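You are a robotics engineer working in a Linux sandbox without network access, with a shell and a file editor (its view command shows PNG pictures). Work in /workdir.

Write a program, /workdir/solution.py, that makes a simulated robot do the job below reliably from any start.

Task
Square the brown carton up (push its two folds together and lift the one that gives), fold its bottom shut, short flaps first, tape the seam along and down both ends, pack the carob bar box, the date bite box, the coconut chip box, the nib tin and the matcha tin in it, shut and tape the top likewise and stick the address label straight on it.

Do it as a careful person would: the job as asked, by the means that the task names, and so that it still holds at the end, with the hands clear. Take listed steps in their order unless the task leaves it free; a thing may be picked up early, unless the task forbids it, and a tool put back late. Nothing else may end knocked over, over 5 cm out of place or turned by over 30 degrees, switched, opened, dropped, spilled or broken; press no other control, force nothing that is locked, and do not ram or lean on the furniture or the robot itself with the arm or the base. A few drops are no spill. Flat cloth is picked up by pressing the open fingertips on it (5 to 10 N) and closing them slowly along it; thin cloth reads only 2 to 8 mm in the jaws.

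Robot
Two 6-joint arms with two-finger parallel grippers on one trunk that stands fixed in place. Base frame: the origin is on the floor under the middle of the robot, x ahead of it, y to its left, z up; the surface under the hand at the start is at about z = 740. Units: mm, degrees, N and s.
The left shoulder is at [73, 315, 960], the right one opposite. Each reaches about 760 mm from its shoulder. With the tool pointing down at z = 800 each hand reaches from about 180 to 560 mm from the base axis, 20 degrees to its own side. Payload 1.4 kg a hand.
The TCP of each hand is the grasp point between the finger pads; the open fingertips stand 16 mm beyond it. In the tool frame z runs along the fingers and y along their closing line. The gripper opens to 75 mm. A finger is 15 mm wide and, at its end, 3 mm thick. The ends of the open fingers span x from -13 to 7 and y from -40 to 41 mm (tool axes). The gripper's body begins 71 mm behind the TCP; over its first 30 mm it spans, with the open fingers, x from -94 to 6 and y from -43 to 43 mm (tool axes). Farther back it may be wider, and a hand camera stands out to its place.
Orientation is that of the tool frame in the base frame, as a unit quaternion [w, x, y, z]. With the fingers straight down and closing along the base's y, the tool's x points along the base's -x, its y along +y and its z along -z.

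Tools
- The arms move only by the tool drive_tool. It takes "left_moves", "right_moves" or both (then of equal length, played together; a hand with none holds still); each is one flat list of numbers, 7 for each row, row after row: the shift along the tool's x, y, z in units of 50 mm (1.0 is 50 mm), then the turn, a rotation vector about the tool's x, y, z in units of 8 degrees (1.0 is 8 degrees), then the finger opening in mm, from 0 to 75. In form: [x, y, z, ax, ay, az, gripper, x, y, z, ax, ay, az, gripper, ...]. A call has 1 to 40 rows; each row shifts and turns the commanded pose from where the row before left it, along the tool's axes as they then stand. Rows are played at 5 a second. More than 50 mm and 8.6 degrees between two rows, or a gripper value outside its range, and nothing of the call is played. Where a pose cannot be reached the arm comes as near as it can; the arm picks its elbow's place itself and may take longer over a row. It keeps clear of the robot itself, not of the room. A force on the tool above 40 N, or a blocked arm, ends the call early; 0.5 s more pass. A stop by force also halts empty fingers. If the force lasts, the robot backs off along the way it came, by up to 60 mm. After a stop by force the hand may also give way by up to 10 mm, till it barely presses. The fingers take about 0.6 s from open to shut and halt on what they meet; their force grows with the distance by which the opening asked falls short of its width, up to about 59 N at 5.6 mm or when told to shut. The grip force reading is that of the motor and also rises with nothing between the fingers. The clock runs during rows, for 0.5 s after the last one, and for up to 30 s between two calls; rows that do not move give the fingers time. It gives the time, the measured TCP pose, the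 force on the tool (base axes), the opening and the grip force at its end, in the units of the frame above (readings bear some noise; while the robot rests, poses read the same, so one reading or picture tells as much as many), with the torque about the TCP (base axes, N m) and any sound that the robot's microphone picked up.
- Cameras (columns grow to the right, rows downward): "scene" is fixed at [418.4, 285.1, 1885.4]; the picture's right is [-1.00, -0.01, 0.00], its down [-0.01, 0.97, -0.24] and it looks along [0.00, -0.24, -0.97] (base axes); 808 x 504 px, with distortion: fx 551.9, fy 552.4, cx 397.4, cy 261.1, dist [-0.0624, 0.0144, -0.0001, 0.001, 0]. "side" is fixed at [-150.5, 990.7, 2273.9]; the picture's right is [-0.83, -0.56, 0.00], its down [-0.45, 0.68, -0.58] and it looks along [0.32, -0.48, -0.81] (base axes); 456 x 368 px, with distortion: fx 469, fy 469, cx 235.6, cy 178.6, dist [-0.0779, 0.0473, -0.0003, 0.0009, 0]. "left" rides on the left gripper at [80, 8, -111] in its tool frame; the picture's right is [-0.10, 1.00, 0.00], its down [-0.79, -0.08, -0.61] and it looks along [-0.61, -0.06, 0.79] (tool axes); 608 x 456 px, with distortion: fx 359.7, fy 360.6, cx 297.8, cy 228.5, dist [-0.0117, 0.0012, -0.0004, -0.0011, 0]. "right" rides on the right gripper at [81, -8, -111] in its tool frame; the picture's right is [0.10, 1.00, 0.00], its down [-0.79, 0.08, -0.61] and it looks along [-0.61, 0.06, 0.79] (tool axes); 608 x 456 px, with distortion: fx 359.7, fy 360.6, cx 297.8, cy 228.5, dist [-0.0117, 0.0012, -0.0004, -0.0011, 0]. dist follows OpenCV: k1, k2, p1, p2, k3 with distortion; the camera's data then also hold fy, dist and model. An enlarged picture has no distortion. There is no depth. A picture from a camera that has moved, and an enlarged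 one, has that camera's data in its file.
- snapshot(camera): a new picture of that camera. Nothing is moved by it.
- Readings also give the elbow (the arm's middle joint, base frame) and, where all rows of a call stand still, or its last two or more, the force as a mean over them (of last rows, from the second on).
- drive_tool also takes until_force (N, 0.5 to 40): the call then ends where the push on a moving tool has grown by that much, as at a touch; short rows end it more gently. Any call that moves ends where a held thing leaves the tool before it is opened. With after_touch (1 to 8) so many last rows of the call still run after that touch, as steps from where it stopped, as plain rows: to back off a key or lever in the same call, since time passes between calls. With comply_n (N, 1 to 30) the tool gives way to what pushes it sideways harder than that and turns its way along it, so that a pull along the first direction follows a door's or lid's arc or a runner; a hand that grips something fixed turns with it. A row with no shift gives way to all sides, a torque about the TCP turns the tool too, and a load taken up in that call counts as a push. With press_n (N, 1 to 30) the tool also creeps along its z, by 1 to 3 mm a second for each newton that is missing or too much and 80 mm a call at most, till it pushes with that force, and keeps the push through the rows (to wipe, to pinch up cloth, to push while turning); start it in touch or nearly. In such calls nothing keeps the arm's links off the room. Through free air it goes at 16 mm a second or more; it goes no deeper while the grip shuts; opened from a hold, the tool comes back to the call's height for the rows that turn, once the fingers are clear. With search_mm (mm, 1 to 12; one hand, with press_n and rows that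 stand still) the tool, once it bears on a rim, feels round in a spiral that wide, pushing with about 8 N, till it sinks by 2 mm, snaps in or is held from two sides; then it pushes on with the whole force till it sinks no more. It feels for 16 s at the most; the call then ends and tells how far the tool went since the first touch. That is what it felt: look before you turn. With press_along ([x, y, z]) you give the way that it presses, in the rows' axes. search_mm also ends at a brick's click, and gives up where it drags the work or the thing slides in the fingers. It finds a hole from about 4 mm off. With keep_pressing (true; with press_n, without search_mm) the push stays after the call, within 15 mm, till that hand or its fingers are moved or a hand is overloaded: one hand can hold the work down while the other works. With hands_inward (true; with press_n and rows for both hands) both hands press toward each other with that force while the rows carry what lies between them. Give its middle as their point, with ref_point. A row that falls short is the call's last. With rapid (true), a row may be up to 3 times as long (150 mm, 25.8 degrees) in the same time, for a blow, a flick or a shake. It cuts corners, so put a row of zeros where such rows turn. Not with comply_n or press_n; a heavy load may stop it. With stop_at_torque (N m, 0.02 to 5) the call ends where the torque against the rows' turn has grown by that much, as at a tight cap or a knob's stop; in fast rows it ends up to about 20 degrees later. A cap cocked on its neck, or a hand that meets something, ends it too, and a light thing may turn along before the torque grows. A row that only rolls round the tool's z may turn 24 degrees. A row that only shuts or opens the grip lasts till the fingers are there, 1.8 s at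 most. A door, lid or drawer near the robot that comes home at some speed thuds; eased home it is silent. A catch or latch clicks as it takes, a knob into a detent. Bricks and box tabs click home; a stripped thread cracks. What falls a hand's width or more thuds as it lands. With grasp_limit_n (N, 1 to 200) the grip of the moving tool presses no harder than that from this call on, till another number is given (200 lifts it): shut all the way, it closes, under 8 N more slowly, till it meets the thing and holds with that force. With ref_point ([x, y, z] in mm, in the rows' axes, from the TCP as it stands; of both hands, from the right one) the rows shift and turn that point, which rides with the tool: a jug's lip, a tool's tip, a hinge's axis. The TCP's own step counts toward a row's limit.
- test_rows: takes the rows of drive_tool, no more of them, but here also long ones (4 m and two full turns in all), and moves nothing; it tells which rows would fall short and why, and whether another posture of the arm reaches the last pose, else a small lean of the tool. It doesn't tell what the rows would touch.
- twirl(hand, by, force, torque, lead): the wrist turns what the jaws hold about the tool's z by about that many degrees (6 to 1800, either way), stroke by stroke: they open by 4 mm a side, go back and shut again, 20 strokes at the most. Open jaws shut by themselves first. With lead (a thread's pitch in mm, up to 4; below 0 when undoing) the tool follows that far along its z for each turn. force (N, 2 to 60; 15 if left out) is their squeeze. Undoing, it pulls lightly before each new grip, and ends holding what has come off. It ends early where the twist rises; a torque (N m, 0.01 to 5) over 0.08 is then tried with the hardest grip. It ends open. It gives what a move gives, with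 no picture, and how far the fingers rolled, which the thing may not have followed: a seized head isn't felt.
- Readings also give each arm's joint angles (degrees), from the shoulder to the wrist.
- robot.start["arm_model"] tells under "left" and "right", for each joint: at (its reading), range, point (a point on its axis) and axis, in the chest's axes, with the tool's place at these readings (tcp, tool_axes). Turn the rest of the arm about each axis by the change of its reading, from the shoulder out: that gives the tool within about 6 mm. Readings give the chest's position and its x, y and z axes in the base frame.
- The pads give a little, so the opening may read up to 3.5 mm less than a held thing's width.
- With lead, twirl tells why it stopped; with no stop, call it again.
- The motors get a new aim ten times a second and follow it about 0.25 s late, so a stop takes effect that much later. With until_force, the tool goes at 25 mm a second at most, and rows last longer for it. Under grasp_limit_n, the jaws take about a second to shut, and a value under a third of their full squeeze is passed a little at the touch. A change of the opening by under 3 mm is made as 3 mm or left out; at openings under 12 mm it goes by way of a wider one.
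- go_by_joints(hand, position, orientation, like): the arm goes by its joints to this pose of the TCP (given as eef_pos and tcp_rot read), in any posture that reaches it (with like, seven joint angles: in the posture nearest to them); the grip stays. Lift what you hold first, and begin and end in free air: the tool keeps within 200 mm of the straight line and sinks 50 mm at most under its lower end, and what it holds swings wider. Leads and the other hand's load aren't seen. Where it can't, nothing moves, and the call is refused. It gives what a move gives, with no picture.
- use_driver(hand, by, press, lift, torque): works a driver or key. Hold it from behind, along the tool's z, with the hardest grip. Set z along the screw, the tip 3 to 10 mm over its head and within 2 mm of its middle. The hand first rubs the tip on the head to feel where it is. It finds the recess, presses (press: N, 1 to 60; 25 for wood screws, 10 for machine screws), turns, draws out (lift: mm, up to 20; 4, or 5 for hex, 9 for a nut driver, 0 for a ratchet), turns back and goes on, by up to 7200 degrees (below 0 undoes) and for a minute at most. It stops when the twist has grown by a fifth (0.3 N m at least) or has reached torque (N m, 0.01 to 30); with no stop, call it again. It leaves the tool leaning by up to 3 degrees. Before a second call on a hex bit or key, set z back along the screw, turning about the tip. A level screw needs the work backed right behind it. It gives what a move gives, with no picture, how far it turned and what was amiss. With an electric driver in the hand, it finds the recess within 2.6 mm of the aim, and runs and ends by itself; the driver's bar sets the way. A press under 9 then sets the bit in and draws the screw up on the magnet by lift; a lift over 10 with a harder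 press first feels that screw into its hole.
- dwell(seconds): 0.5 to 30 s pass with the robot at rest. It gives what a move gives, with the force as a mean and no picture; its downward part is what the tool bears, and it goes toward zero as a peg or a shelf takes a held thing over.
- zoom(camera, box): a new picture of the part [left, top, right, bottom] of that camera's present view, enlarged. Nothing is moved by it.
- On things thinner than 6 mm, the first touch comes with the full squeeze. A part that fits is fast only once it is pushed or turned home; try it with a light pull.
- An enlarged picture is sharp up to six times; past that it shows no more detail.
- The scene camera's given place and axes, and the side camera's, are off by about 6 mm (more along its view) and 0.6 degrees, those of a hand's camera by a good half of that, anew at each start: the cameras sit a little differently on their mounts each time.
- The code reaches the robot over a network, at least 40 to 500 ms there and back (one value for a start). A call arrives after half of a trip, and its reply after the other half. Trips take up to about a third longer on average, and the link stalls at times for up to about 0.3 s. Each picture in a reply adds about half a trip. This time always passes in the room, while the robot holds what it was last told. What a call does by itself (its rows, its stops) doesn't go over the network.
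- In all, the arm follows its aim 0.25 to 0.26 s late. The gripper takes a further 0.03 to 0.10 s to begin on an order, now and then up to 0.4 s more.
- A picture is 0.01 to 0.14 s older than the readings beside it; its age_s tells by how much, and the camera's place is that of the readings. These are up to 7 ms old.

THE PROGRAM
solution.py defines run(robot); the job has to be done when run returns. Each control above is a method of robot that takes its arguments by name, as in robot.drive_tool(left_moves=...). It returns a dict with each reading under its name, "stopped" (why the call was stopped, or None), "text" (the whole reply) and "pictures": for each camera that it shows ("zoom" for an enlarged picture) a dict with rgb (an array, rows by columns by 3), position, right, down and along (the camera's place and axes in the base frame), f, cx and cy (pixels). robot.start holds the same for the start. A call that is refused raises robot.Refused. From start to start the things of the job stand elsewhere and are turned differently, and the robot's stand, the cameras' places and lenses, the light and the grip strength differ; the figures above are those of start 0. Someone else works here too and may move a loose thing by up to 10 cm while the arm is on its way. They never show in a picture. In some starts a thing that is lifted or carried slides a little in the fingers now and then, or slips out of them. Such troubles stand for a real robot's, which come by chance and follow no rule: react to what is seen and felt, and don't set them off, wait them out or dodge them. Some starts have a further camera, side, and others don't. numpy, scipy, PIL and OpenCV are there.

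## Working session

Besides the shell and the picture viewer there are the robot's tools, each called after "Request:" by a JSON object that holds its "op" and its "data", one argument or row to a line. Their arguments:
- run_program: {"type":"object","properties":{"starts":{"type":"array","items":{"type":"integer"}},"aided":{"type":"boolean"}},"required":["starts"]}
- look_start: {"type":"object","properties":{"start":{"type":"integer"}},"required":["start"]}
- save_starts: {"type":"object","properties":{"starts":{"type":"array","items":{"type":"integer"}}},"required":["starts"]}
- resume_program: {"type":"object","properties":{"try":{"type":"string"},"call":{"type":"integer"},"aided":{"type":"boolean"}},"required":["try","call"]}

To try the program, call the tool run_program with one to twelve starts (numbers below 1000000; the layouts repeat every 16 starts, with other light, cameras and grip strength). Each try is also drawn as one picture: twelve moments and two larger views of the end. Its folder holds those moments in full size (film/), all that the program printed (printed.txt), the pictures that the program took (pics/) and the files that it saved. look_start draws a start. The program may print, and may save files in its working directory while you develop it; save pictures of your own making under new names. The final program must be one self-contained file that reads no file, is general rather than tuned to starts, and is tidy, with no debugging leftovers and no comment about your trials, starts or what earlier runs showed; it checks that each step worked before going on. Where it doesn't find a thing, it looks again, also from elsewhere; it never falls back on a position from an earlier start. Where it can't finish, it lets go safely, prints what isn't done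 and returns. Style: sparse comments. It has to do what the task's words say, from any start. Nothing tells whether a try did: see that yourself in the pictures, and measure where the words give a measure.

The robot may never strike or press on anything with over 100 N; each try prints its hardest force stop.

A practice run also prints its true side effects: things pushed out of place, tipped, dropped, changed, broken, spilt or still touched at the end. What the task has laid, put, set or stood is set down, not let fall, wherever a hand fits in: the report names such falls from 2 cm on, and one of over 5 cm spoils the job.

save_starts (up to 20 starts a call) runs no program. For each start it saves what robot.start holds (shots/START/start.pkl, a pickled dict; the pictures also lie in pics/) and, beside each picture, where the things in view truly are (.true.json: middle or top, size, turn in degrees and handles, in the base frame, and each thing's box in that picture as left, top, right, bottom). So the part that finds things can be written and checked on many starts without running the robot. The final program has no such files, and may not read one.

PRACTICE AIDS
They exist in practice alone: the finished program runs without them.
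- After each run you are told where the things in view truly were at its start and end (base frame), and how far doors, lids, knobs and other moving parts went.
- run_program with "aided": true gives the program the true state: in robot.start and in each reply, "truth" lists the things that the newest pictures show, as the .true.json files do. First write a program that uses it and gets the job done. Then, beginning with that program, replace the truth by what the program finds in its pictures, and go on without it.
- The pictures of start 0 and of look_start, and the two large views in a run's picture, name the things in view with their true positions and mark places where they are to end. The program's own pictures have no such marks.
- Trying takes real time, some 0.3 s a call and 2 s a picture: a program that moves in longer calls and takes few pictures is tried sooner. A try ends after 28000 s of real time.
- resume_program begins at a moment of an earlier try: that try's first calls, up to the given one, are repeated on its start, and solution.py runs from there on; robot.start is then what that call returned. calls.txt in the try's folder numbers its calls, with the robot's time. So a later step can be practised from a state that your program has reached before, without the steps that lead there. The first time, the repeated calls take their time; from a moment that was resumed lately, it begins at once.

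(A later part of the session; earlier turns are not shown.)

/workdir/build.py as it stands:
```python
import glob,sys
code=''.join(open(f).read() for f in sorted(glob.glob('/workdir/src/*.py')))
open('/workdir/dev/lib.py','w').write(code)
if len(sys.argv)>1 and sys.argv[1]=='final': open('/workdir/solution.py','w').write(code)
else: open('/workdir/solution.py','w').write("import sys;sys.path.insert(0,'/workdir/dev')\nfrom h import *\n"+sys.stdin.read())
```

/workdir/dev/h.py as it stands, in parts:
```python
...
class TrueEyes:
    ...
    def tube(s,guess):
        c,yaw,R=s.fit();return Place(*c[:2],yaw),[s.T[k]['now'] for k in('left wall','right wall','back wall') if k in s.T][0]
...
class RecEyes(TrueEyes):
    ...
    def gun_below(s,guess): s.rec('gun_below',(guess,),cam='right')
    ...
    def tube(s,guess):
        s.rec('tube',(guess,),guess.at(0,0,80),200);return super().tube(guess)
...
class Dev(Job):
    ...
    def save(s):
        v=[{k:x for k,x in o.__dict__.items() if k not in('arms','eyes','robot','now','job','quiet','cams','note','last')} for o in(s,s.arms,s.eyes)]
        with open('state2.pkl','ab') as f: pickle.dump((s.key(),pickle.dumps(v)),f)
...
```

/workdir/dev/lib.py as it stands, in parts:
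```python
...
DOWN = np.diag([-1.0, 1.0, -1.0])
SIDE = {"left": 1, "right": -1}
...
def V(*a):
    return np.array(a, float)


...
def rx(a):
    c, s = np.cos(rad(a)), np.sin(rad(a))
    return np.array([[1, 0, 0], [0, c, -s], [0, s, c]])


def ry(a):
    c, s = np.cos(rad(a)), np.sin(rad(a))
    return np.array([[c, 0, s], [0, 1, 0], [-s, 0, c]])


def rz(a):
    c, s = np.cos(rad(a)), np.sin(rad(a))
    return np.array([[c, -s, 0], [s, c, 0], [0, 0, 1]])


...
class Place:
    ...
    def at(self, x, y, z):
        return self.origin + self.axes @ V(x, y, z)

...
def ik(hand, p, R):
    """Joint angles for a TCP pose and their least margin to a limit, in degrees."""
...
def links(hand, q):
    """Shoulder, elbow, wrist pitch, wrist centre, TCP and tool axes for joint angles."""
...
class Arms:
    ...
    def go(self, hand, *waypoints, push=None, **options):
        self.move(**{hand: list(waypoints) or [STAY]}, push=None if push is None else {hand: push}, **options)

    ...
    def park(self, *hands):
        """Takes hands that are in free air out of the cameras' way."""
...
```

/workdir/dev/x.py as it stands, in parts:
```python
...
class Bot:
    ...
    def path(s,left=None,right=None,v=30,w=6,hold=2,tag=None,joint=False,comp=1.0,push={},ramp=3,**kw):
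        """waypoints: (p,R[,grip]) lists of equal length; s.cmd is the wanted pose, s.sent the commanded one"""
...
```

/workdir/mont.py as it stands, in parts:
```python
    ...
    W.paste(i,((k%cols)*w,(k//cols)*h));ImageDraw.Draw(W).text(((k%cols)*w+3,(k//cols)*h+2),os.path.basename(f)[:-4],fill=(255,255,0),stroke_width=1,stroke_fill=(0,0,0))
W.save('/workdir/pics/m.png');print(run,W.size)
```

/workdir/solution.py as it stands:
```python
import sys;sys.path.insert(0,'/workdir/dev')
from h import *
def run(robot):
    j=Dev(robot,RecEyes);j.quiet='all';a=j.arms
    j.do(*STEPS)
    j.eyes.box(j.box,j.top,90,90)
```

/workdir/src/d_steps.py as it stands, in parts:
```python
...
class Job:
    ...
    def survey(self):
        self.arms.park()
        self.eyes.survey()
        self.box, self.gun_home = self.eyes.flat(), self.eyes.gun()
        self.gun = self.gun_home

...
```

Request:
{"op": "run_program", "data": {
  "starts": [0,1,2,4,6,12],
  "aided": true
}}

```text
start 0: the program crashed; ended at 38 s after 34 calls; force stops 1, the hardest at 40 N; side effects: parcel is still touched; parcel left is still touched; picture: runs/099_start0/film.png
truly, at the start (base frame, mm): carob bar box middle [330.0, 310.0, 764.0], turned -88.0 degrees; brown carton inside top [448.0, 59.0, 818.0], turned -115.0 degrees; date bite box middle [410.0, 313.0, 766.0], turned -88.0 degrees; coconut chip box middle [485.0, 315.0, 766.0], turned -88.0 degrees; nib tin middle [555.0, 363.0, 767.0], turned -88.0 degrees; matcha tin middle [558.0, 273.0, 767.0], turned -88.0 degrees; address label middle [726.0, -340.0, 815.0], turned -100.0 degrees; brown carton back bottom flap middle [345.0, -59.0, 751.0], turned to 0.0 degrees (shut 90.0, open 0.0); brown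 carton back wall middle [426.0, -96.0, 751.0], turned to 178.0 degrees (shut 90.0, open 0.0); brown carton front bottom flap middle [408.0, 77.0, 742.0], turned to 0.0 degrees (shut 90.0, open 0.0); brown carton left bottom flap middle [427.0, 107.0, 748.0], turned to 0.0 degrees (shut 90.0, open 0.0); brown carton back top flap middle [506.0, -134.0, 751.0], turned to 0.0 degrees (shut 90.0, open 0.0); brown carton left wall middle [504.0, 72.0, 748.0], turned to 2.0 degrees (shut 90.0, open 0.0); brown carton front top flap middle [569.0, 2.0, 742.0], turned to 0.0 degrees (shut 90.0, open 0.0); brown carton left top flap middle [581.0, 36.0, 748.0], turned to 0.0 degrees (shut 90.0, open 0.0); snack board middle [440.0, 314.0, 744.0], turned -88.0 degrees
truly, at the end (base frame, mm): brown carton middle [405.0, 35.0, 742.0], turned -94.0 degrees; carob bar box middle [330.0, 310.0, 764.0], turned -88.0 degrees; brown carton inside top [360.0, 38.0, 819.0], turned -94.0 degrees; date bite box middle [410.0, 313.0, 766.0], turned -88.0 degrees; coconut chip box middle [485.0, 315.0, 766.0], turned -88.0 degrees; nib tin middle [555.0, 363.0, 767.0], turned -88.0 degrees; matcha tin middle [558.0, 273.0, 767.0], turned -88.0 degrees; address label middle [726.0, -340.0, 815.0], turned -100.0 degrees; brown carton left wall middle [407.0, 70.0, 749.0], turned to 2.0 degrees (shut 90.0, open 0.0); brown carton left bottom flap middle [322.0, 76.0, 749.0], turned to 0.0 degrees (shut 90.0, open 0.0); brown carton back wall middle [395.0, -114.0, 751.0], turned to 178.0 degrees (shut 90.0, open 0.0); brown carton left top flap middle [492.0, 64.0, 749.0], turned to 0.0 degrees (shut 90.0, open 0.0); tape gun board middle [450.0, -347.0, 744.0], turned -104.0 degrees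; brown carton back top flap middle [483.0, -121.0, 751.0], turned to 0.0 degrees (shut 90.0, open 0.0); brown carton front bottom flap middle [316.0, 41.0, 742.0], turned to 0.0 degrees (shut 90.0, open 0.0); red tape gun middle [447.0, -353.0, 777.0], turned -4.0 degrees
truly, parts that move: brown carton back bottom flap turns from 90 (shut) to 0 (open) degrees: 0 at the start, 0 to 0 on the way, 0 at the end; brown carton back wall turns from 90 (shut) to 0 (open) degrees: 178 at the start, 173.8 to 178 on the way, 178 at the end; brown carton front bottom flap turns from 90 (shut) to 0 (open) degrees: 0 at the start, 0 to 0 on the way, 0 at the end; brown carton left bottom flap turns from 90 (shut) to 0 (open) degrees: 0 at the start, 0 to 0 on the way, 0 at the end; brown carton back top flap turns from 90 (shut) to 0 (open) degrees: 0 at the start, 0 to 0 on the way, 0 at the end; brown carton left wall turns from 90 (shut) to 0 (open) degrees: 2 at the start, 2 to 6.2 on the way, 2 at the end; brown carton front top flap turns from 90 (shut) to 0 (open) degrees: 0 at the start, 0 to 0 on the way, 0 at the end; brown carton left top flap turns from 90 (shut) to 0 (open) degrees: 0 at the start, 0 to 0 on the way, 0 at the end
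survey#11 lay_out#23   STOP 30 stopped in row 7 (left hand): the force on the tool passed its limit at 40 N (the readings are from after the stop); the commanded pose is now the measured one
TROUBLE 32 stopped in row 7 (left hand): the force on the tool passed its limit at 40 N (the readings are from after the stop); the commanded pose is now the measured one ['square', 'move', 'move']
Traceback (most recent call last):
  File "solution.py", line 6, in run
    j.eyes.box(j.box,j.top,90,90)
    ~~~~~~~~~~^^^^^^^^^^^^^^^^^^^
  File "/workdir/dev/h.py", line 100, in box
    s.rec('box',(guess,top,short,long),guess.at(0,0,top*.7),190 if top>150 else 170);return super().box(guess,top,short,long)
                                                                                            ~~~~~~~~~~~^^^^^^^^^^^^^^^^^^^^^^
  File "/workdir/dev/h.py", line 66, in box
    c,yaw,R=s.fit();assert abs(R[2,2])>.97;return Place(*c[:2],yaw)
                           ^^^^^^^^^^^^^^^
AssertionError

start 1: the program crashed; ended at 217 s after 142 calls; force stops 0; side effects: none; picture: runs/099_start1/film.png
truly, at the start (base frame, mm): brown carton middle [408.0, 44.0, 742.0], turned -111.0 degrees; carob bar box middle [272.0, 303.0, 764.0], turned -91.0 degrees; brown carton inside top [366.0, 60.0, 818.0], turned -111.0 degrees; date bite box middle [352.0, 302.0, 766.0], turned -91.0 degrees; coconut chip box middle [427.0, 301.0, 766.0], turned -91.0 degrees; nib tin middle [499.0, 344.0, 767.0], turned -91.0 degrees; matcha tin middle [498.0, 254.0, 767.0], turned -91.0 degrees; address label middle [671.0, -341.0, 815.0], turned -76.0 degrees; brown carton back bottom flap middle [271.0, -64.0, 751.0], turned to 0.0 degrees (shut 90.0, open 0.0); brown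 carton back wall middle [354.0, -96.0, 751.0], turned to 178.0 degrees (shut 90.0, open 0.0); brown carton front bottom flap middle [325.0, 76.0, 742.0], turned to 0.0 degrees (shut 90.0, open 0.0); brown carton left bottom flap middle [342.0, 107.0, 748.0], turned to 0.0 degrees (shut 90.0, open 0.0); brown carton back top flap middle [437.0, -128.0, 751.0], turned to 0.0 degrees (shut 90.0, open 0.0); brown carton left wall middle [421.0, 77.0, 748.0], turned to 2.0 degrees (shut 90.0, open 0.0); brown carton front top flap middle [491.0, 12.0, 742.0], turned to 0.0 degrees (shut 90.0, open 0.0); brown carton left top flap middle [500.0, 46.0, 748.0], turned to 0.0 degrees (shut 90.0, open 0.0)
truly, at the end (base frame, mm): brown carton middle [372.0, 15.0, 742.0], turned -87.0 degrees; carob bar box middle [272.0, 303.0, 764.0], turned -91.0 degrees; brown carton inside top [328.0, 13.0, 818.0], turned -87.0 degrees; date bite box middle [352.0, 302.0, 766.0], turned -91.0 degrees; coconut chip box middle [427.0, 301.0, 766.0], turned -91.0 degrees; nib tin middle [499.0, 344.0, 767.0], turned -91.0 degrees; matcha tin middle [498.0, 254.0, 767.0], turned -91.0 degrees; address label middle [671.0, -341.0, 815.0], turned -76.0 degrees; brown carton back wall middle [379.0, -134.0, 751.0], turned to 178.0 degrees (shut 90.0, open 0.0); tape gun board middle [392.0, -332.0, 744.0], turned -85.0 degrees; red tape gun middle [392.0, -339.0, 777.0], turned 14.0 degrees; snack board middle [382.0, 301.0, 744.0], turned -91.0 degrees; brown carton back bottom flap middle [290.0, -138.0, 751.0], turned to -0.2 degrees (shut 90.0, open 0.0); brown carton left top flap middle [456.0, 54.0, 748.0], turned to 0.0 degrees (shut 90.0, open 0.0); brown carton left wall middle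 [371.0, 50.0, 748.0], turned to 2.0 degrees (shut 90.0, open 0.0); brown carton back top flap middle [468.0, -130.0, 752.0], turned to -1.2 degrees (shut 90.0, open 0.0)
truly, parts that move: brown carton back bottom flap turns from 90 (shut) to 0 (open) degrees: 0 at the start, -0.2 to 0 on the way, -0.2 at the end; brown carton back wall turns from 90 (shut) to 0 (open) degrees: 178 at the start, 178 to 178 on the way, 178 at the end; brown carton front bottom flap turns from 90 (shut) to 0 (open) degrees: 0 at the start, 0 to 0.4 on the way, 0.4 at the end; brown carton left bottom flap turns from 90 (shut) to 0 (open) degrees: 0 at the start, -0.1 to 0 on the way, -0.1 at the end; brown carton back top flap turns from 90 (shut) to 0 (open) degrees: 0 at the start, -3.1 to 0 on the way, -1.2 at the end; brown carton left wall turns from 90 (shut) to 0 (open) degrees: 2 at the start, 2 to 2 on the way, 2 at the end; brown carton front top flap turns from 90 (shut) to 0 (open) degrees: 0 at the start, 0 to 0 on the way, 0 at the end; brown carton left top flap turns from 90 (shut) to 0 (open) degrees: 0 at the start, 0 to 0 on the way, 0 at the end
survey#11 lay_out#83 TROUBLE 140 neither fold of the carton would rise ['square']
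Traceback (most recent call last):
  File "solution.py", line 6, in run
    j.eyes.box(j.box,j.top,90,90)
    ~~~~~~~~~~^^^^^^^^^^^^^^^^^^^
  File "/workdir/dev/h.py", line 100, in box
    s.rec('box',(guess,top,short,long),guess.at(0,0,top*.7),190 if top>150 else 170);return super().box(guess,top,short,long)
                                                                                            ~~~~~~~~~~~^^^^^^^^^^^^^^^^^^^^^^
  File "/workdir/dev/h.py", line 66, in box
    c,yaw,R=s.fit();assert abs(R[2,2])>.97;return Place(*c[:2],yaw)
                           ^^^^^^^^^^^^^^^
AssertionError

start 2: the program crashed; ended at 144 s after 97 calls; force stops 0; side effects: none; picture: runs/099_start2/film.png
truly, at the start (base frame, mm): brown carton middle [495.0, 58.0, 742.0], turned -95.0 degrees; carob bar box middle [374.0, 361.0, 764.0], turned -92.0 degrees; brown carton inside top [450.0, 61.0, 818.0], turned -95.0 degrees; date bite box middle [454.0, 359.0, 766.0], turned -92.0 degrees; coconut chip box middle [529.0, 357.0, 766.0], turned -92.0 degrees; nib tin middle [602.0, 400.0, 767.0], turned -92.0 degrees; matcha tin middle [600.0, 310.0, 767.0], turned -92.0 degrees; address label middle [763.0, -272.0, 815.0], turned -81.0 degrees; brown carton back bottom flap middle [394.0, -85.0, 751.0], turned to 0.0 degrees (shut 90.0, open 0.0); brown carton front bottom flap middle [406.0, 65.0, 742.0], turned to 0.0 degrees (shut 90.0, open 0.0); brown carton right bottom flap middle [395.0, -120.0, 744.0], turned to -0.0 degrees (shut 90.0, open 0.0); brown carton left bottom flap middle [413.0, 99.0, 748.0], turned to 0.0 degrees (shut 90.0, open 0.0); brown carton back wall middle [483.0, -92.0, 751.0], turned to 178.0 degrees (shut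 90.0, open 0.0); brown carton left wall middle [498.0, 93.0, 748.0], turned to 2.0 degrees (shut 90.0, open 0.0); brown carton back top flap middle [571.0, -99.0, 751.0], turned to 0.0 degrees (shut 90.0, open 0.0); brown carton front top flap middle [583.0, 50.0, 742.0], turned to 0.0 degrees (shut 90.0, open 0.0)
truly, at the end (base frame, mm): brown carton middle [413.0, 54.0, 742.0], turned -84.0 degrees; carob bar box middle [374.0, 361.0, 764.0], turned -92.0 degrees; brown carton inside top [369.0, 49.0, 818.0], turned -84.0 degrees; date bite box middle [454.0, 359.0, 766.0], turned -92.0 degrees; coconut chip box middle [529.0, 357.0, 766.0], turned -92.0 degrees; nib tin middle [602.0, 400.0, 767.0], turned -92.0 degrees; matcha tin middle [600.0, 310.0, 767.0], turned -92.0 degrees; address label middle [763.0, -272.0, 815.0], turned -81.0 degrees; snack board middle [484.0, 358.0, 744.0], turned -92.0 degrees; red tape gun middle [512.0, -350.0, 777.0], turned -11.0 degrees; brown carton right bottom flap middle [350.0, -139.0, 744.0], turned to -0.0 degrees (shut 90.0, open 0.0); tape gun board middle [515.0, -345.0, 744.0], turned -111.0 degrees; brown carton back bottom flap middle [342.0, -105.0, 751.0], turned to 0.0 degrees (shut 90.0, open 0.0); brown carton right wall middle [434.0, -130.0, 744.0], turned to 2.0 degrees (shut 90.0, open 0.0); brown carton left bottom flap middle [325.0, 80.0, 748.0], turned to 0.0 degrees (shut 90.0, open 0.0); brown carton left wall middle [409.0, 89.0, 748.0], turned to 2.0 degrees (shut 90.0, open 0.0)
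truly, parts that move: brown carton back bottom flap turns from 90 (shut) to 0 (open) degrees: 0 at the start, 0 to 0 on the way, 0 at the end; brown carton front bottom flap turns from 90 (shut) to 0 (open) degrees: 0 at the start, 0 to 0 on the way, 0 at the end; brown carton right bottom flap turns from 90 (shut) to 0 (open) degrees: -0 at the start, -0 to -0 on the way, -0 at the end; brown carton left bottom flap turns from 90 (shut) to 0 (open) degrees: 0 at the start, 0 to 0 on the way, 0 at the end; brown carton back wall turns from 90 (shut) to 0 (open) degrees: 178 at the start, 178 to 178 on the way, 178 at the end; brown carton left wall turns from 90 (shut) to 0 (open) degrees: 2 at the start, 2 to 2 on the way, 2 at the end; brown carton back top flap turns from 90 (shut) to 0 (open) degrees: 0 at the start, 0 to 0 on the way, 0 at the end; brown carton front top flap turns from 90 (shut) to 0 (open) degrees: 0 at the start, 0 to 0 on the way, 0 at the end
survey#11 TROUBLE 95 the flat carton would not slide into place ['lay_out']
Traceback (most recent call last):
  File "solution.py", line 6, in run
    j.eyes.box(j.box,j.top,90,90)
    ~~~~~~~~~~^^^^^^^^^^^^^^^^^^^
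  File "/workdir/dev/h.py", line 100, in box
    s.rec('box',(guess,top,short,long),guess.at(0,0,top*.7),190 if top>150 else 170);return super().box(guess,top,short,long)
                                                                                            ~~~~~~~~~~~^^^^^^^^^^^^^^^^^^^^^^
  File "/workdir/dev/h.py", line 66, in box
    c,yaw,R=s.fit();assert abs(R[2,2])>.97;return Place(*c[:2],yaw)
                           ^^^^^^^^^^^^^^^
AssertionError

start 4: the program ran to its end; ended at 383 s after 207 calls; force stops 0; side effects: none; picture: runs/099_start4/film.png
truly, at the start (base frame, mm): brown carton middle [421.0, -58.0, 742.0], turned -78.0 degrees; carob bar box middle [328.0, 232.0, 764.0], turned -95.0 degrees; brown carton inside top [377.0, -67.0, 818.0], turned -78.0 degrees; date bite box middle [408.0, 225.0, 766.0], turned -95.0 degrees; coconut chip box middle [482.0, 218.0, 766.0], turned -95.0 degrees; nib tin middle [558.0, 256.0, 767.0], turned -95.0 degrees; matcha tin middle [550.0, 167.0, 767.0], turned -95.0 degrees; address label middle [706.0, -408.0, 815.0], turned -86.0 degrees; brown carton front bottom flap middle [334.0, -76.0, 742.0], turned to 0.0 degrees (shut 90.0, open 0.0); brown carton left bottom flap middle [330.0, -40.0, 748.0], turned to 0.0 degrees (shut 90.0, open 0.0); brown carton left wall middle [414.0, -23.0, 748.0], turned to 2.0 degrees (shut 90.0, open 0.0); brown carton back bottom flap middle [364.0, -222.0, 751.0], turned to 0.0 degrees (shut 90.0, open 0.0); brown carton back wall middle [451.0, -205.0, 751.0], turned to 178.0 degrees (shut 90.0, open 0.0); brown carton left top flap middle [497.0, -6.0, 748.0], turned to 0.0 degrees (shut 90.0, open 0.0); brown carton front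 top flap middle [508.0, -40.0, 742.0], turned to 0.0 degrees (shut 90.0, open 0.0); brown carton back top flap middle [538.0, -187.0, 751.0], turned to 0.0 degrees (shut 90.0, open 0.0)
truly, at the end (base frame, mm): brown carton middle [411.0, -67.0, 866.0], turned -27.0 degrees; carob bar box middle [328.0, 232.0, 764.0], turned -95.0 degrees; brown carton inside top [446.0, 2.0, 911.0], turned -27.0 degrees; date bite box middle [408.0, 225.0, 766.0], turned -95.0 degrees; coconut chip box middle [482.0, 218.0, 766.0], turned -95.0 degrees; nib tin middle [558.0, 257.0, 767.0], turned -95.0 degrees; matcha tin middle [550.0, 167.0, 767.0], turned -95.0 degrees; address label middle [706.0, -408.0, 815.0], turned -86.0 degrees; brown carton front bottom flap middle [411.0, -67.0, 955.0], turned to -1.1 degrees (shut 90.0, open 0.0); snack board middle [438.0, 222.0, 744.0], turned -95.0 degrees; brown carton left wall middle [348.0, 52.0, 866.0], turned to 88.6 degrees (shut 90.0, open 0.0); brown carton left bottom flap middle [381.0, 34.0, 921.0], turned to 78.9 degrees (shut 90.0, open 0.0); brown carton back bottom flap middle [478.0, 56.0, 953.0], turned to 21.3 degrees (shut 90.0, open 0.0); red tape gun middle [479.0, -522.0, 777.0], turned 33.0 degrees; tape gun board middle [468.0, -499.0, 744.0], turned -101.0 degrees; brown carton back wall middle [484.0, 69.0, 866.0], turned to 91.4 degrees (shut 90.0, open 0.0)
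truly, parts that move: brown carton front bottom flap turns from 90 (shut) to 0 (open) degrees: 0 at the start, -11.4 to 0.4 on the way, -1.1 at the end; brown carton left bottom flap turns from 90 (shut) to 0 (open) degrees: 0 at the start, 0 to 130.7 on the way, 78.9 at the end; brown carton left wall turns from 90 (shut) to 0 (open) degrees: 2 at the start, 2 to 135 on the way, 88.6 at the end; brown carton back bottom flap turns from 90 (shut) to 0 (open) degrees: 0 at the start, -36.9 to 66.2 on the way, 21.3 at the end; brown carton back wall turns from 90 (shut) to 0 (open) degrees: 178 at the start, 45 to 178 on the way, 91.4 at the end; brown carton left top flap turns from 90 (shut) to 0 (open) degrees: 0 at the start, 0 to 7.2 on the way, 1.2 at the end; brown carton front top flap turns from 90 (shut) to 0 (open) degrees: 0 at the start, -0.1 to 1 on the way, 1 at the end; brown carton back top flap turns from 90 (shut) to 0 (open) degrees: 0 at the start, -3.7 to 1.7 on the way, 0.3 at the end
survey#11 lay_out#35 square#83 stand#96 ready_gun#113 fold_short#137 trap_short#161 TROUBLE 205 the carton would not move into place ['fold_long', 'drag']

start 6: the program crashed; ended at 59 s after 37 calls; force stops 0; side effects: none; picture: runs/099_start6/film.png
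truly, at the start (base frame, mm): brown carton middle [360.0, 95.0, 742.0], turned -108.0 degrees; carob bar box middle [279.0, 341.0, 764.0], turned -89.0 degrees; brown carton inside top [318.0, 109.0, 818.0], turned -108.0 degrees; date bite box middle [359.0, 342.0, 766.0], turned -89.0 degrees; coconut chip box middle [434.0, 343.0, 766.0], turned -89.0 degrees; nib tin middle [505.0, 389.0, 767.0], turned -89.0 degrees; matcha tin middle [506.0, 299.0, 767.0], turned -89.0 degrees; address label middle [659.0, -270.0, 815.0], turned -70.0 degrees; brown carton back bottom flap middle [229.0, -19.0, 751.0], turned to 0.0 degrees (shut 90.0, open 0.0); brown carton back wall middle [313.0, -47.0, 751.0], turned to 178.0 degrees (shut 90.0, open 0.0); snack board middle [389.0, 343.0, 744.0], turned -89.0 degrees; brown carton back top flap middle [397.0, -75.0, 751.0], turned to 0.0 degrees (shut 90.0, open 0.0); brown carton front bottom flap middle [276.0, 123.0, 742.0], turned to 0.0 degrees (shut 90.0, open 0.0); brown carton left bottom flap middle [291.0, 155.0, 748.0], turned to 0.0 degrees (shut 90.0, open 0.0); brown carton left wall middle [371.0, 128.0, 748.0], turned to 2.0 degrees (shut 90.0, open 0.0); brown carton front top flap middle [445.0, 67.0, 742.0], turned to 0.0 degrees (shut 90.0, open 0.0)
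truly, at the end (base frame, mm): brown carton middle [381.0, -27.0, 742.0], turned -88.0 degrees; carob bar box middle [279.0, 341.0, 764.0], turned -89.0 degrees; brown carton inside top [336.0, -28.0, 818.0], turned -88.0 degrees; date bite box middle [359.0, 342.0, 766.0], turned -89.0 degrees; coconut chip box middle [434.0, 343.0, 766.0], turned -89.0 degrees; nib tin middle [505.0, 389.0, 767.0], turned -89.0 degrees; matcha tin middle [506.0, 299.0, 767.0], turned -89.0 degrees; address label middle [659.0, -270.0, 815.0], turned -70.0 degrees; brown carton left top flap middle [465.0, 11.0, 748.0], turned to 0.0 degrees (shut 90.0, open 0.0); brown carton left wall middle [380.0, 8.0, 748.0], turned to 2.0 degrees (shut 90.0, open 0.0); brown carton front top flap middle [470.0, -24.0, 742.0], turned to 0.0 degrees (shut 90.0, open 0.0); brown carton left bottom flap middle [295.0, 6.0, 748.0], turned to 0.0 degrees (shut 90.0, open 0.0); brown carton front bottom flap middle [292.0, -29.0, 742.0], turned to 0.0 degrees (shut 90.0, open 0.0); snack board middle [389.0, 343.0, 744.0], turned -89.0 degrees; brown carton back top flap middle [474.0, -174.0, 751.0], turned to 0.0 degrees (shut 90.0, open 0.0); brown carton back wall middle [385.0, -177.0, 751.0], turned to 178.0 degrees (shut 90.0, open 0.0)
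truly, parts that move: brown carton back bottom flap turns from 90 (shut) to 0 (open) degrees: 0 at the start, 0 to 0 on the way, 0 at the end; brown carton back wall turns from 90 (shut) to 0 (open) degrees: 178 at the start, 178 to 178 on the way, 178 at the end; brown carton back top flap turns from 90 (shut) to 0 (open) degrees: 0 at the start, 0 to 0 on the way, 0 at the end; brown carton front bottom flap turns from 90 (shut) to 0 (open) degrees: 0 at the start, 0 to 0 on the way, 0 at the end; brown carton left bottom flap turns from 90 (shut) to 0 (open) degrees: 0 at the start, 0 to 0 on the way, 0 at the end; brown carton left wall turns from 90 (shut) to 0 (open) degrees: 2 at the start, 2 to 2 on the way, 2 at the end; brown carton front top flap turns from 90 (shut) to 0 (open) degrees: 0 at the start, 0 to 0 on the way, 0 at the end; brown carton left top flap turns from 90 (shut) to 0 (open) degrees: 0 at the start, 0 to 0 on the way, 0 at the end
survey#11 lay_out#23   !! reach 34 right -12 401,-13,882 50,70,23,100,127,51
  !! reach 35 right -26 404,35,867 53,77,15,103,127,55
TROUBLE 35 the right hand cannot reach there ['square', 'shift', 'go', 'move', 'move']
Traceback (most recent call last):
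  File "solution.py", line 6, in run
    j.eyes.box(j.box,j.top,90,90)
    ~~~~~~~~~~^^^^^^^^^^^^^^^^^^^
  File "/workdir/dev/h.py", line 100, in box
    s.rec('box',(guess,top,short,long),guess.at(0,0,top*.7),190 if top>150 else 170);return super().box(guess,top,short,long)
                                                                                            ~~~~~~~~~~~^^^^^^^^^^^^^^^^^^^^^^
  File "/workdir/dev/h.py", line 66, in box
    c,yaw,R=s.fit();assert abs(R[2,2])>.97;return Place(*c[:2],yaw)
                           ^^^^^^^^^^^^^^^
AssertionError

start 12: the program ran to its end; ended at 299 s after 182 calls; force stops 0; side effects: parcel back bottom is still touched; tape gun is still touched; picture: runs/099_start12/film.png
truly, at the start (base frame, mm): brown carton middle [361.0, -111.0, 742.0], turned -66.0 degrees; carob bar box middle [236.0, 232.0, 764.0], turned -89.0 degrees; brown carton inside top [320.0, -129.0, 818.0], turned -66.0 degrees; date bite box middle [316.0, 234.0, 766.0], turned -89.0 degrees; coconut chip box middle [390.0, 236.0, 766.0], turned -89.0 degrees; nib tin middle [461.0, 283.0, 767.0], turned -89.0 degrees; matcha tin middle [463.0, 193.0, 767.0], turned -89.0 degrees; address label middle [657.0, -430.0, 815.0], turned -75.0 degrees; brown carton left bottom flap middle [269.0, -113.0, 748.0], turned to 0.0 degrees (shut 90.0, open 0.0); brown carton left wall middle [347.0, -79.0, 748.0], turned to 2.0 degrees (shut 90.0, open 0.0); brown carton front bottom flap middle [279.0, -147.0, 742.0], turned to 0.0 degrees (shut 90.0, open 0.0); brown carton left top flap middle [424.0, -45.0, 748.0], turned to 0.0 degrees (shut 90.0, open 0.0); brown carton front top flap middle [442.0, -76.0, 742.0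], turned to 0.0 degrees (shut 90.0, open 0.0); brown carton back bottom flap middle [339.0, -284.0, 751.0], turned to 0.0 degrees (shut 90.0, open 0.0); brown carton back wall middle [421.0, -249.0, 751.0], turned to 178.0 degrees (shut 90.0, open 0.0); brown carton back top flap middle [502.0, -213.0, 751.0], turned to 0.0 degrees (shut 90.0, open 0.0)
truly, at the end (base frame, mm): brown carton middle [378.0, -60.0, 867.0], turned -28.0 degrees; carob bar box middle [236.0, 232.0, 764.0], turned -89.0 degrees; brown carton inside top [413.0, 9.0, 911.0], turned -28.0 degrees; date bite box middle [316.0, 234.0, 766.0], turned -89.0 degrees; coconut chip box middle [390.0, 236.0, 766.0], turned -89.0 degrees; nib tin middle [461.0, 283.0, 767.0], turned -89.0 degrees; matcha tin middle [463.0, 193.0, 767.0], turned -89.0 degrees; address label middle [657.0, -430.0, 815.0], turned -75.0 degrees; brown carton left bottom flap middle [330.0, 53.0, 949.0], turned to -18.1 degrees (shut 90.0, open 0.0); red tape gun middle [598.0, -130.0, 1038.0], turned 158.0 degrees; brown carton left wall middle [338.0, 42.0, 866.0], turned to 67.5 degrees (shut 90.0, open 0.0); brown carton front bottom flap middle [378.0, -58.0, 956.0], turned to 1.4 degrees (shut 90.0, open 0.0); brown carton back bottom flap middle [477.0, 7.0, 916.0], turned to 91.4 degrees (shut 90.0, open 0.0); brown carton back wall middle [495.0, 40.0, 866.0], turned to 112.5 degrees (shut 90.0, open 0.0); brown carton left top flap middle [338.0, 40.0, 781.0], turned to 1.2 degrees (shut 90.0, open 0.0); brown carton front top flap middle [377.0, -63.0, 779.0], turned to -3.4 degrees (shut 90.0, open 0.0)
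truly, parts that move: brown carton left bottom flap turns from 90 (shut) to 0 (open) degrees: 0 at the start, -40.8 to 2.4 on the way, -18.1 at the end; brown carton left wall turns from 90 (shut) to 0 (open) degrees: 2 at the start, 2 to 135 on the way, 67.5 at the end; brown carton front bottom flap turns from 90 (shut) to 0 (open) degrees: 0 at the start, 0 to 13.6 on the way, 1.4 at the end; brown carton left top flap turns from 90 (shut) to 0 (open) degrees: 0 at the start, 0 to 1.5 on the way, 1.2 at the end; brown carton front top flap turns from 90 (shut) to 0 (open) degrees: 0 at the start, -3.9 to 1.5 on the way, -3.4 at the end; brown carton back bottom flap turns from 90 (shut) to 0 (open) degrees: 0 at the start, -29.9 to 91.7 on the way, 91.4 at the end; brown carton back wall turns from 90 (shut) to 0 (open) degrees: 178 at the start, 45 to 178 on the way, 112.5 at the end; brown carton back top flap turns from 90 (shut) to 0 (open) degrees: 0 at the start, 0 to 5.3 on the way, 3.7 at the end
survey#11 lay_out#23 square#45 stand#58 ready_gun#75 fold_short#90   ## 99 the right forearm leant on something, up to 6 N
  ## 100 the right forearm leant on something, up to 8 N
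trap_short#114 fold_long#147 TROUBLE 180 the roller did not get over the near edge ['tape', 'run_tape']
```

```bash
cd /workdir; for s in 0 1 2 6; do echo "--- $s"; grep -v '^==' runs/099_start$s/log.txt | tr '\n' ';' | cut -c1-900; echo; done; for s in 4 12; do echo "--- $s"; grep -v -e ' fold ' -e '^==' runs/099_start$s/log.txt | sed 's/ top [-0-9,]*//; s/ [a-z]t-\?[0-9]*//g' | tr '\n' ';' | cut -c1-1800; echo; done
```

```text
--- 0
#7 span -263,234 265;#9 flat 489,40,-25;#11 gun 447,-353,-4 0;#23 flat 409,35,-1;#34 box 388,-28,719 -22 top 94,-15,-30 fb0 lb0 bt0 lt0 lw2;

--- 1
#7 span -247,222 207;#9 flat 408,44,-21;#11 gun 391,-337,15 0;#23 flat 403,47,-15;#35 flat 401,50,-9;#47 flat 402,50,-8;#59 flat 402,49,-7;#71 flat 403,49,-6;#83 flat 403,49,-5;#142 box 369,-54,706 -4 top 98,9,-15 bb-0 bt-1 lt0 lw2;

--- 2
#7 span -257,278 309;#9 flat 495,58,-5;#11 gun 513,-347,-12 0;#23 flat 424,57,5;#35 flat 420,57,6;#47 flat 418,56,6;#59 flat 416,56,6;#71 flat 415,55,6;#83 flat 414,55,6;#95 flat 413,54,6;#97 box 424,-24,732 11 top 98,16,8 bb0 lb0 rb-0 lw2;

--- 6
#7 span -260,262 214;#9 flat 360,95,-18;#11 gun 383,-350,9 0;#23 flat 403,41,-4;#34 square -12 5 1,8 -10;#37 box 380,-85,722 -4 top 100,-1,-5 fb0 lb0 bt0 ft0 lt0 lw2;

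--- 4
#7 span -415,142 262;#9 flat 421,-58,12;#11 gun 466,-505,-1 0;#23 flat 409,-33,4;#35 flat 407,-32,3;#46 square -12 5 6,-3 40;#59 square -12 4 6,-3 41;#72 square 10 0 6,1 6;#83 box 403,-59,818 9 bb0 rb0 rw91;#87 flap 4;#96 box 385,-12,866 12 fb0 lb0 rb0 lw90 rw90;#102 handle 22;#113 gun 479,-522,33 0;#137 box 384,0,866 10 fb-1 lb68 rb55 lw88 rw88;#161 box 450,-17,864 52 fb-1 lb78 rb88 lw88;#172 box 440,-6,867 47 bb22 fb-1 lb77 lw88;#183 box 443,-6,867 48 bb21 fb-1 lb78 lw88;#194 box 438,-7,867 46 bb21 fb-1 lb79 lw88;#205 box 448,0,867 62 bb21 fb-1 lb79 lw89;#207 box 448,0,867 62 bb21 fb-1 lb79 lw89;

--- 12
#7 span -423,155 170;#9 flat 361,-111,24;#11 gun 388,-513,8 0;#23 flat 405,-35,-2;#34 square -12 5 -6,0 15;#45 box 408,-52,818 -1 bb0 rb-0 rw92;#49 flap 3;#58 box 376,-12,865 17 fb1 lb0 rb-0 lw90 rw90;#64 handle 22;#75 gun 388,-524,25 0;#90 box 385,-33,865 18 fb1 lb1 rb0 lw92 rw92;#114 box 430,-14,866 57 bb17 fb1 lb-18 lw76;#125 box 436,-31,865 61 fb1 lb-18 rb-1 lw78;#147 box 428,-5,865 55 fb1 lb-18 rb-39 lw67;#149 gun 388,-524,25 0;#155 handle 22;#165 shut 1,59,-5;#167 roll -150,-10,10 0,0 -> 5,-153,2 ;#168 roll -145,-45,10 0,0 -> -6,-158,-49 ;#169 roll -136,-62,10 0,0 -> -5,-144,-68 ;#170 roll -122,-62,10 3,0 -> 0,-138,-69 ;#171 roll -138,-62,10 8,0 -> 5,-136,-63 ;#172 roll -141,-44,10 8,0 -> 2,-134,-50 ;#173 roll -137,-28,10 8,0 -> 0,-129,-33 ;#174 roll -132,-12,10 8,0 -> -2,-125,-27 ;#175 roll -129,-4,10 2,0 -> 0,-135,-19 ;#176 roll -127,2,10 2,0 -> 0,-135,-14 ;#177 roll -121,8,10 2,0 -> 0,-135,-14 ;#178 roll -121,14,10 2,0 -> -1,-135,-13 ;#179 roll -121,20,10 2,0 -> -5,-135,-12 ;#180 roll -121,26,10 2,0 -> -7,-133,-9 ;#182 box 431,-17,866 50 bb91 fb1 lb-18 lw68;
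```

```bash
cd /workdir && cat > dev/d.py <<'E'
"""offline data helpers"""
import sys;sys.path.insert(0,'/workdir/dev')
from h import *
def load(f):
    r=pickle.load(open(f,'rb'))
    for p in r['pics'].values(): p['rgb']=cv2.imdecode(p['rgb'],1)
    r['file']=f;return r
def sheet(ims,cols,w,out='/workdir/pics/m.png',names=None):
    ims=[cv2.resize(i,(w,round(i.shape[0]*w/i.shape[1])),interpolation=cv2.INTER_AREA) for i in ims];h=max(i.shape[0] for i in ims)
    W=np.zeros((-(-len(ims)//cols)*h,cols*w,3),np.uint8)
    for k,i in enumerate(ims):
        W[k//cols*h:k//cols*h+i.shape[0],k%cols*w:k%cols*w+w]=i
        if names: cv2.putText(W,str(names[k]),(k%cols*w+3,k//cols*h+13),0,.45,(255,255,0),1,cv2.LINE_AA)
    Image.fromarray(W).save(out)
E
python - <<'E'
import sys;sys.path.insert(0,'/workdir/dev')
from d import *
fs=[sorted(glob.glob(f'runs/099_start{s}/look_*_flat.pkl'))[-1] for s in(1,2)]+glob.glob('runs/099_start4/look_*tube.pkl')+glob.glob('runs/099_start12/look_*gun_below.pkl')[:1]
sheet([(lambda p:p.get('zoom',p.get('right')))(load(f)['pics'])['rgb'] for f in fs],2,780)
E
```

```text
(no output)
```

View /workdir/pics/m.png

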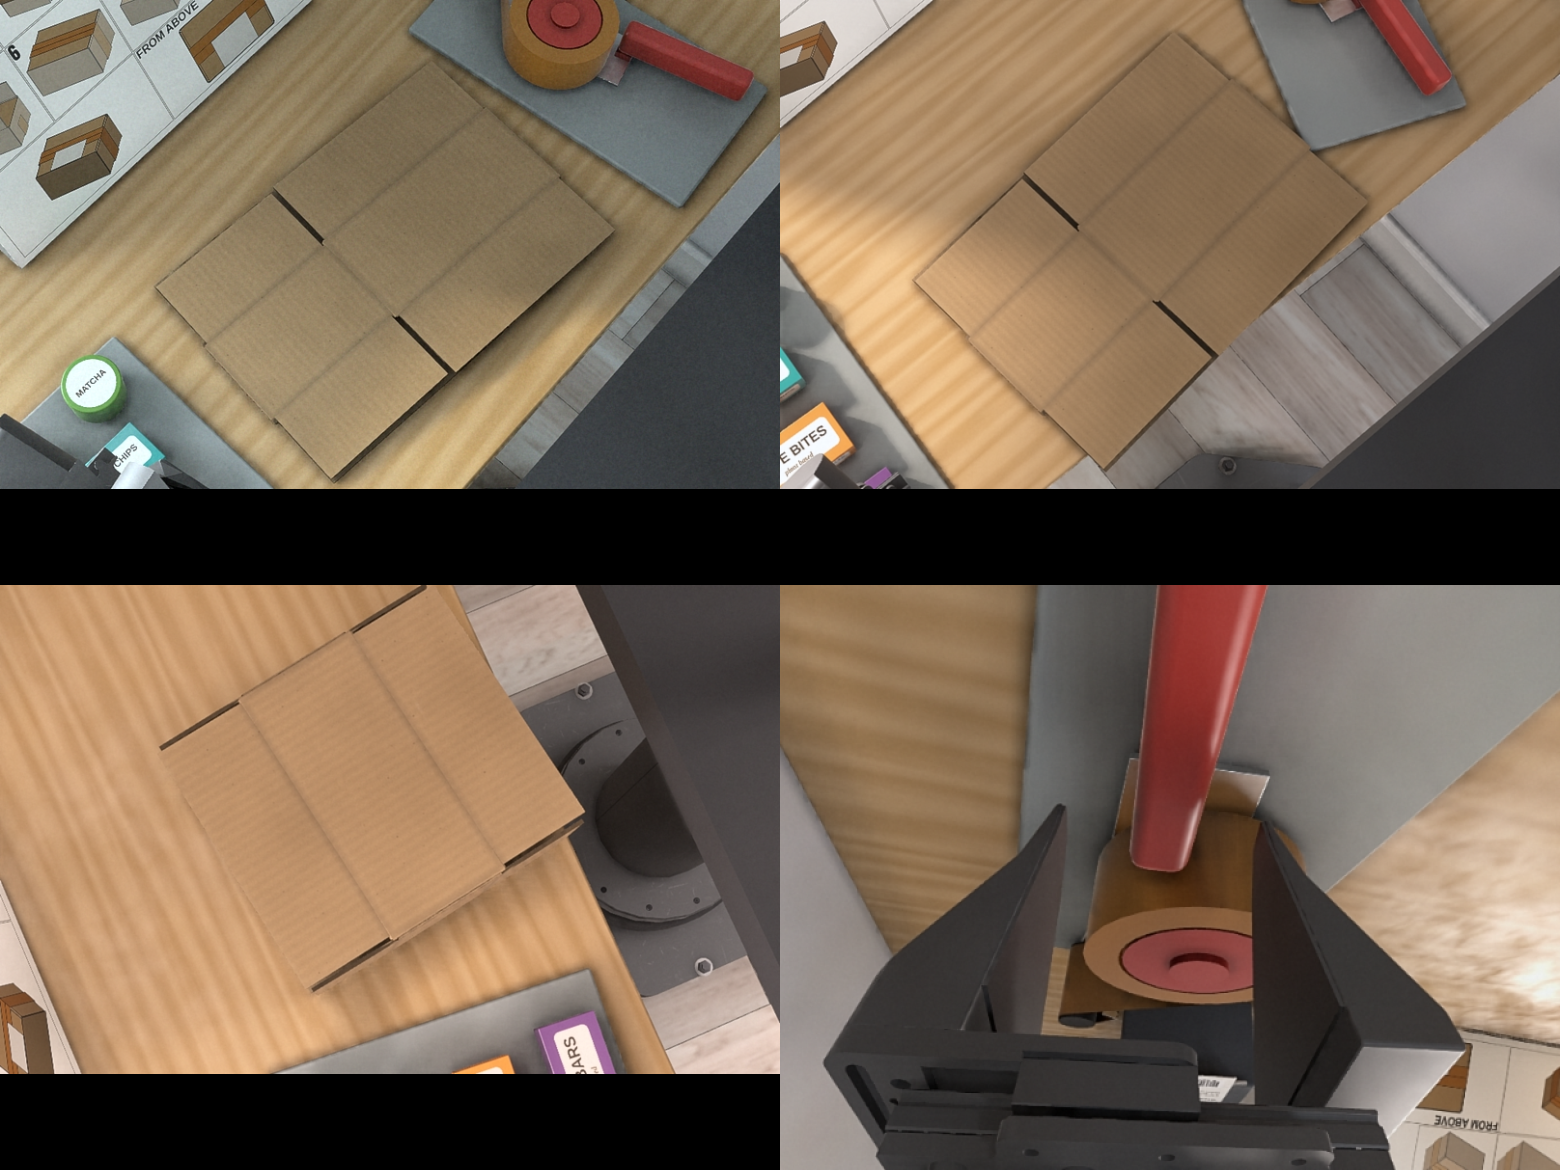

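```bash
cd /workdir && python build.py <<'E'
def run(robot):
    j=Dev(robot,RecEyes);j.quiet='all';a=j.arms
    j.survey();C=j.box.at(0,-75,10);rng=np.random.default_rng(1)
    for h,s in SIDE.items():
        n=0
        while n<18:
            R=rz(rng.uniform(-100,100)-35*s)@ry(-rng.uniform(-15,40))@rx(rng.uniform(-30,30))@DOWN@rz(rng.uniform(-60,60))
            p=V(rng.uniform(270,520),rng.uniform(-120,260)*s,rng.uniform(830,960))
            q,m=ik(h,p,R)
            cam=p+R@V(80,8*s,-111);d=(C-cam)@R;al=V(-.61,-.06*s,.79);dn=V(-.79,-.08*s,-.61)
            if m<12 or cam[2]<900 or d@al<200 or d@al>380 or abs(d[1]/(d@al))>.3 or not -.4<d@dn/(d@al)<-.1 or links(h,q)[3][2]<930: continue
            a.go(h,(p,R,75),by_joints=True,speed=45,spin=8,hold=2);n+=1
            j.eyes.rec('cal_'+h,(),cam=h)
        a.park(h)
E
```

```text
(no output)
```

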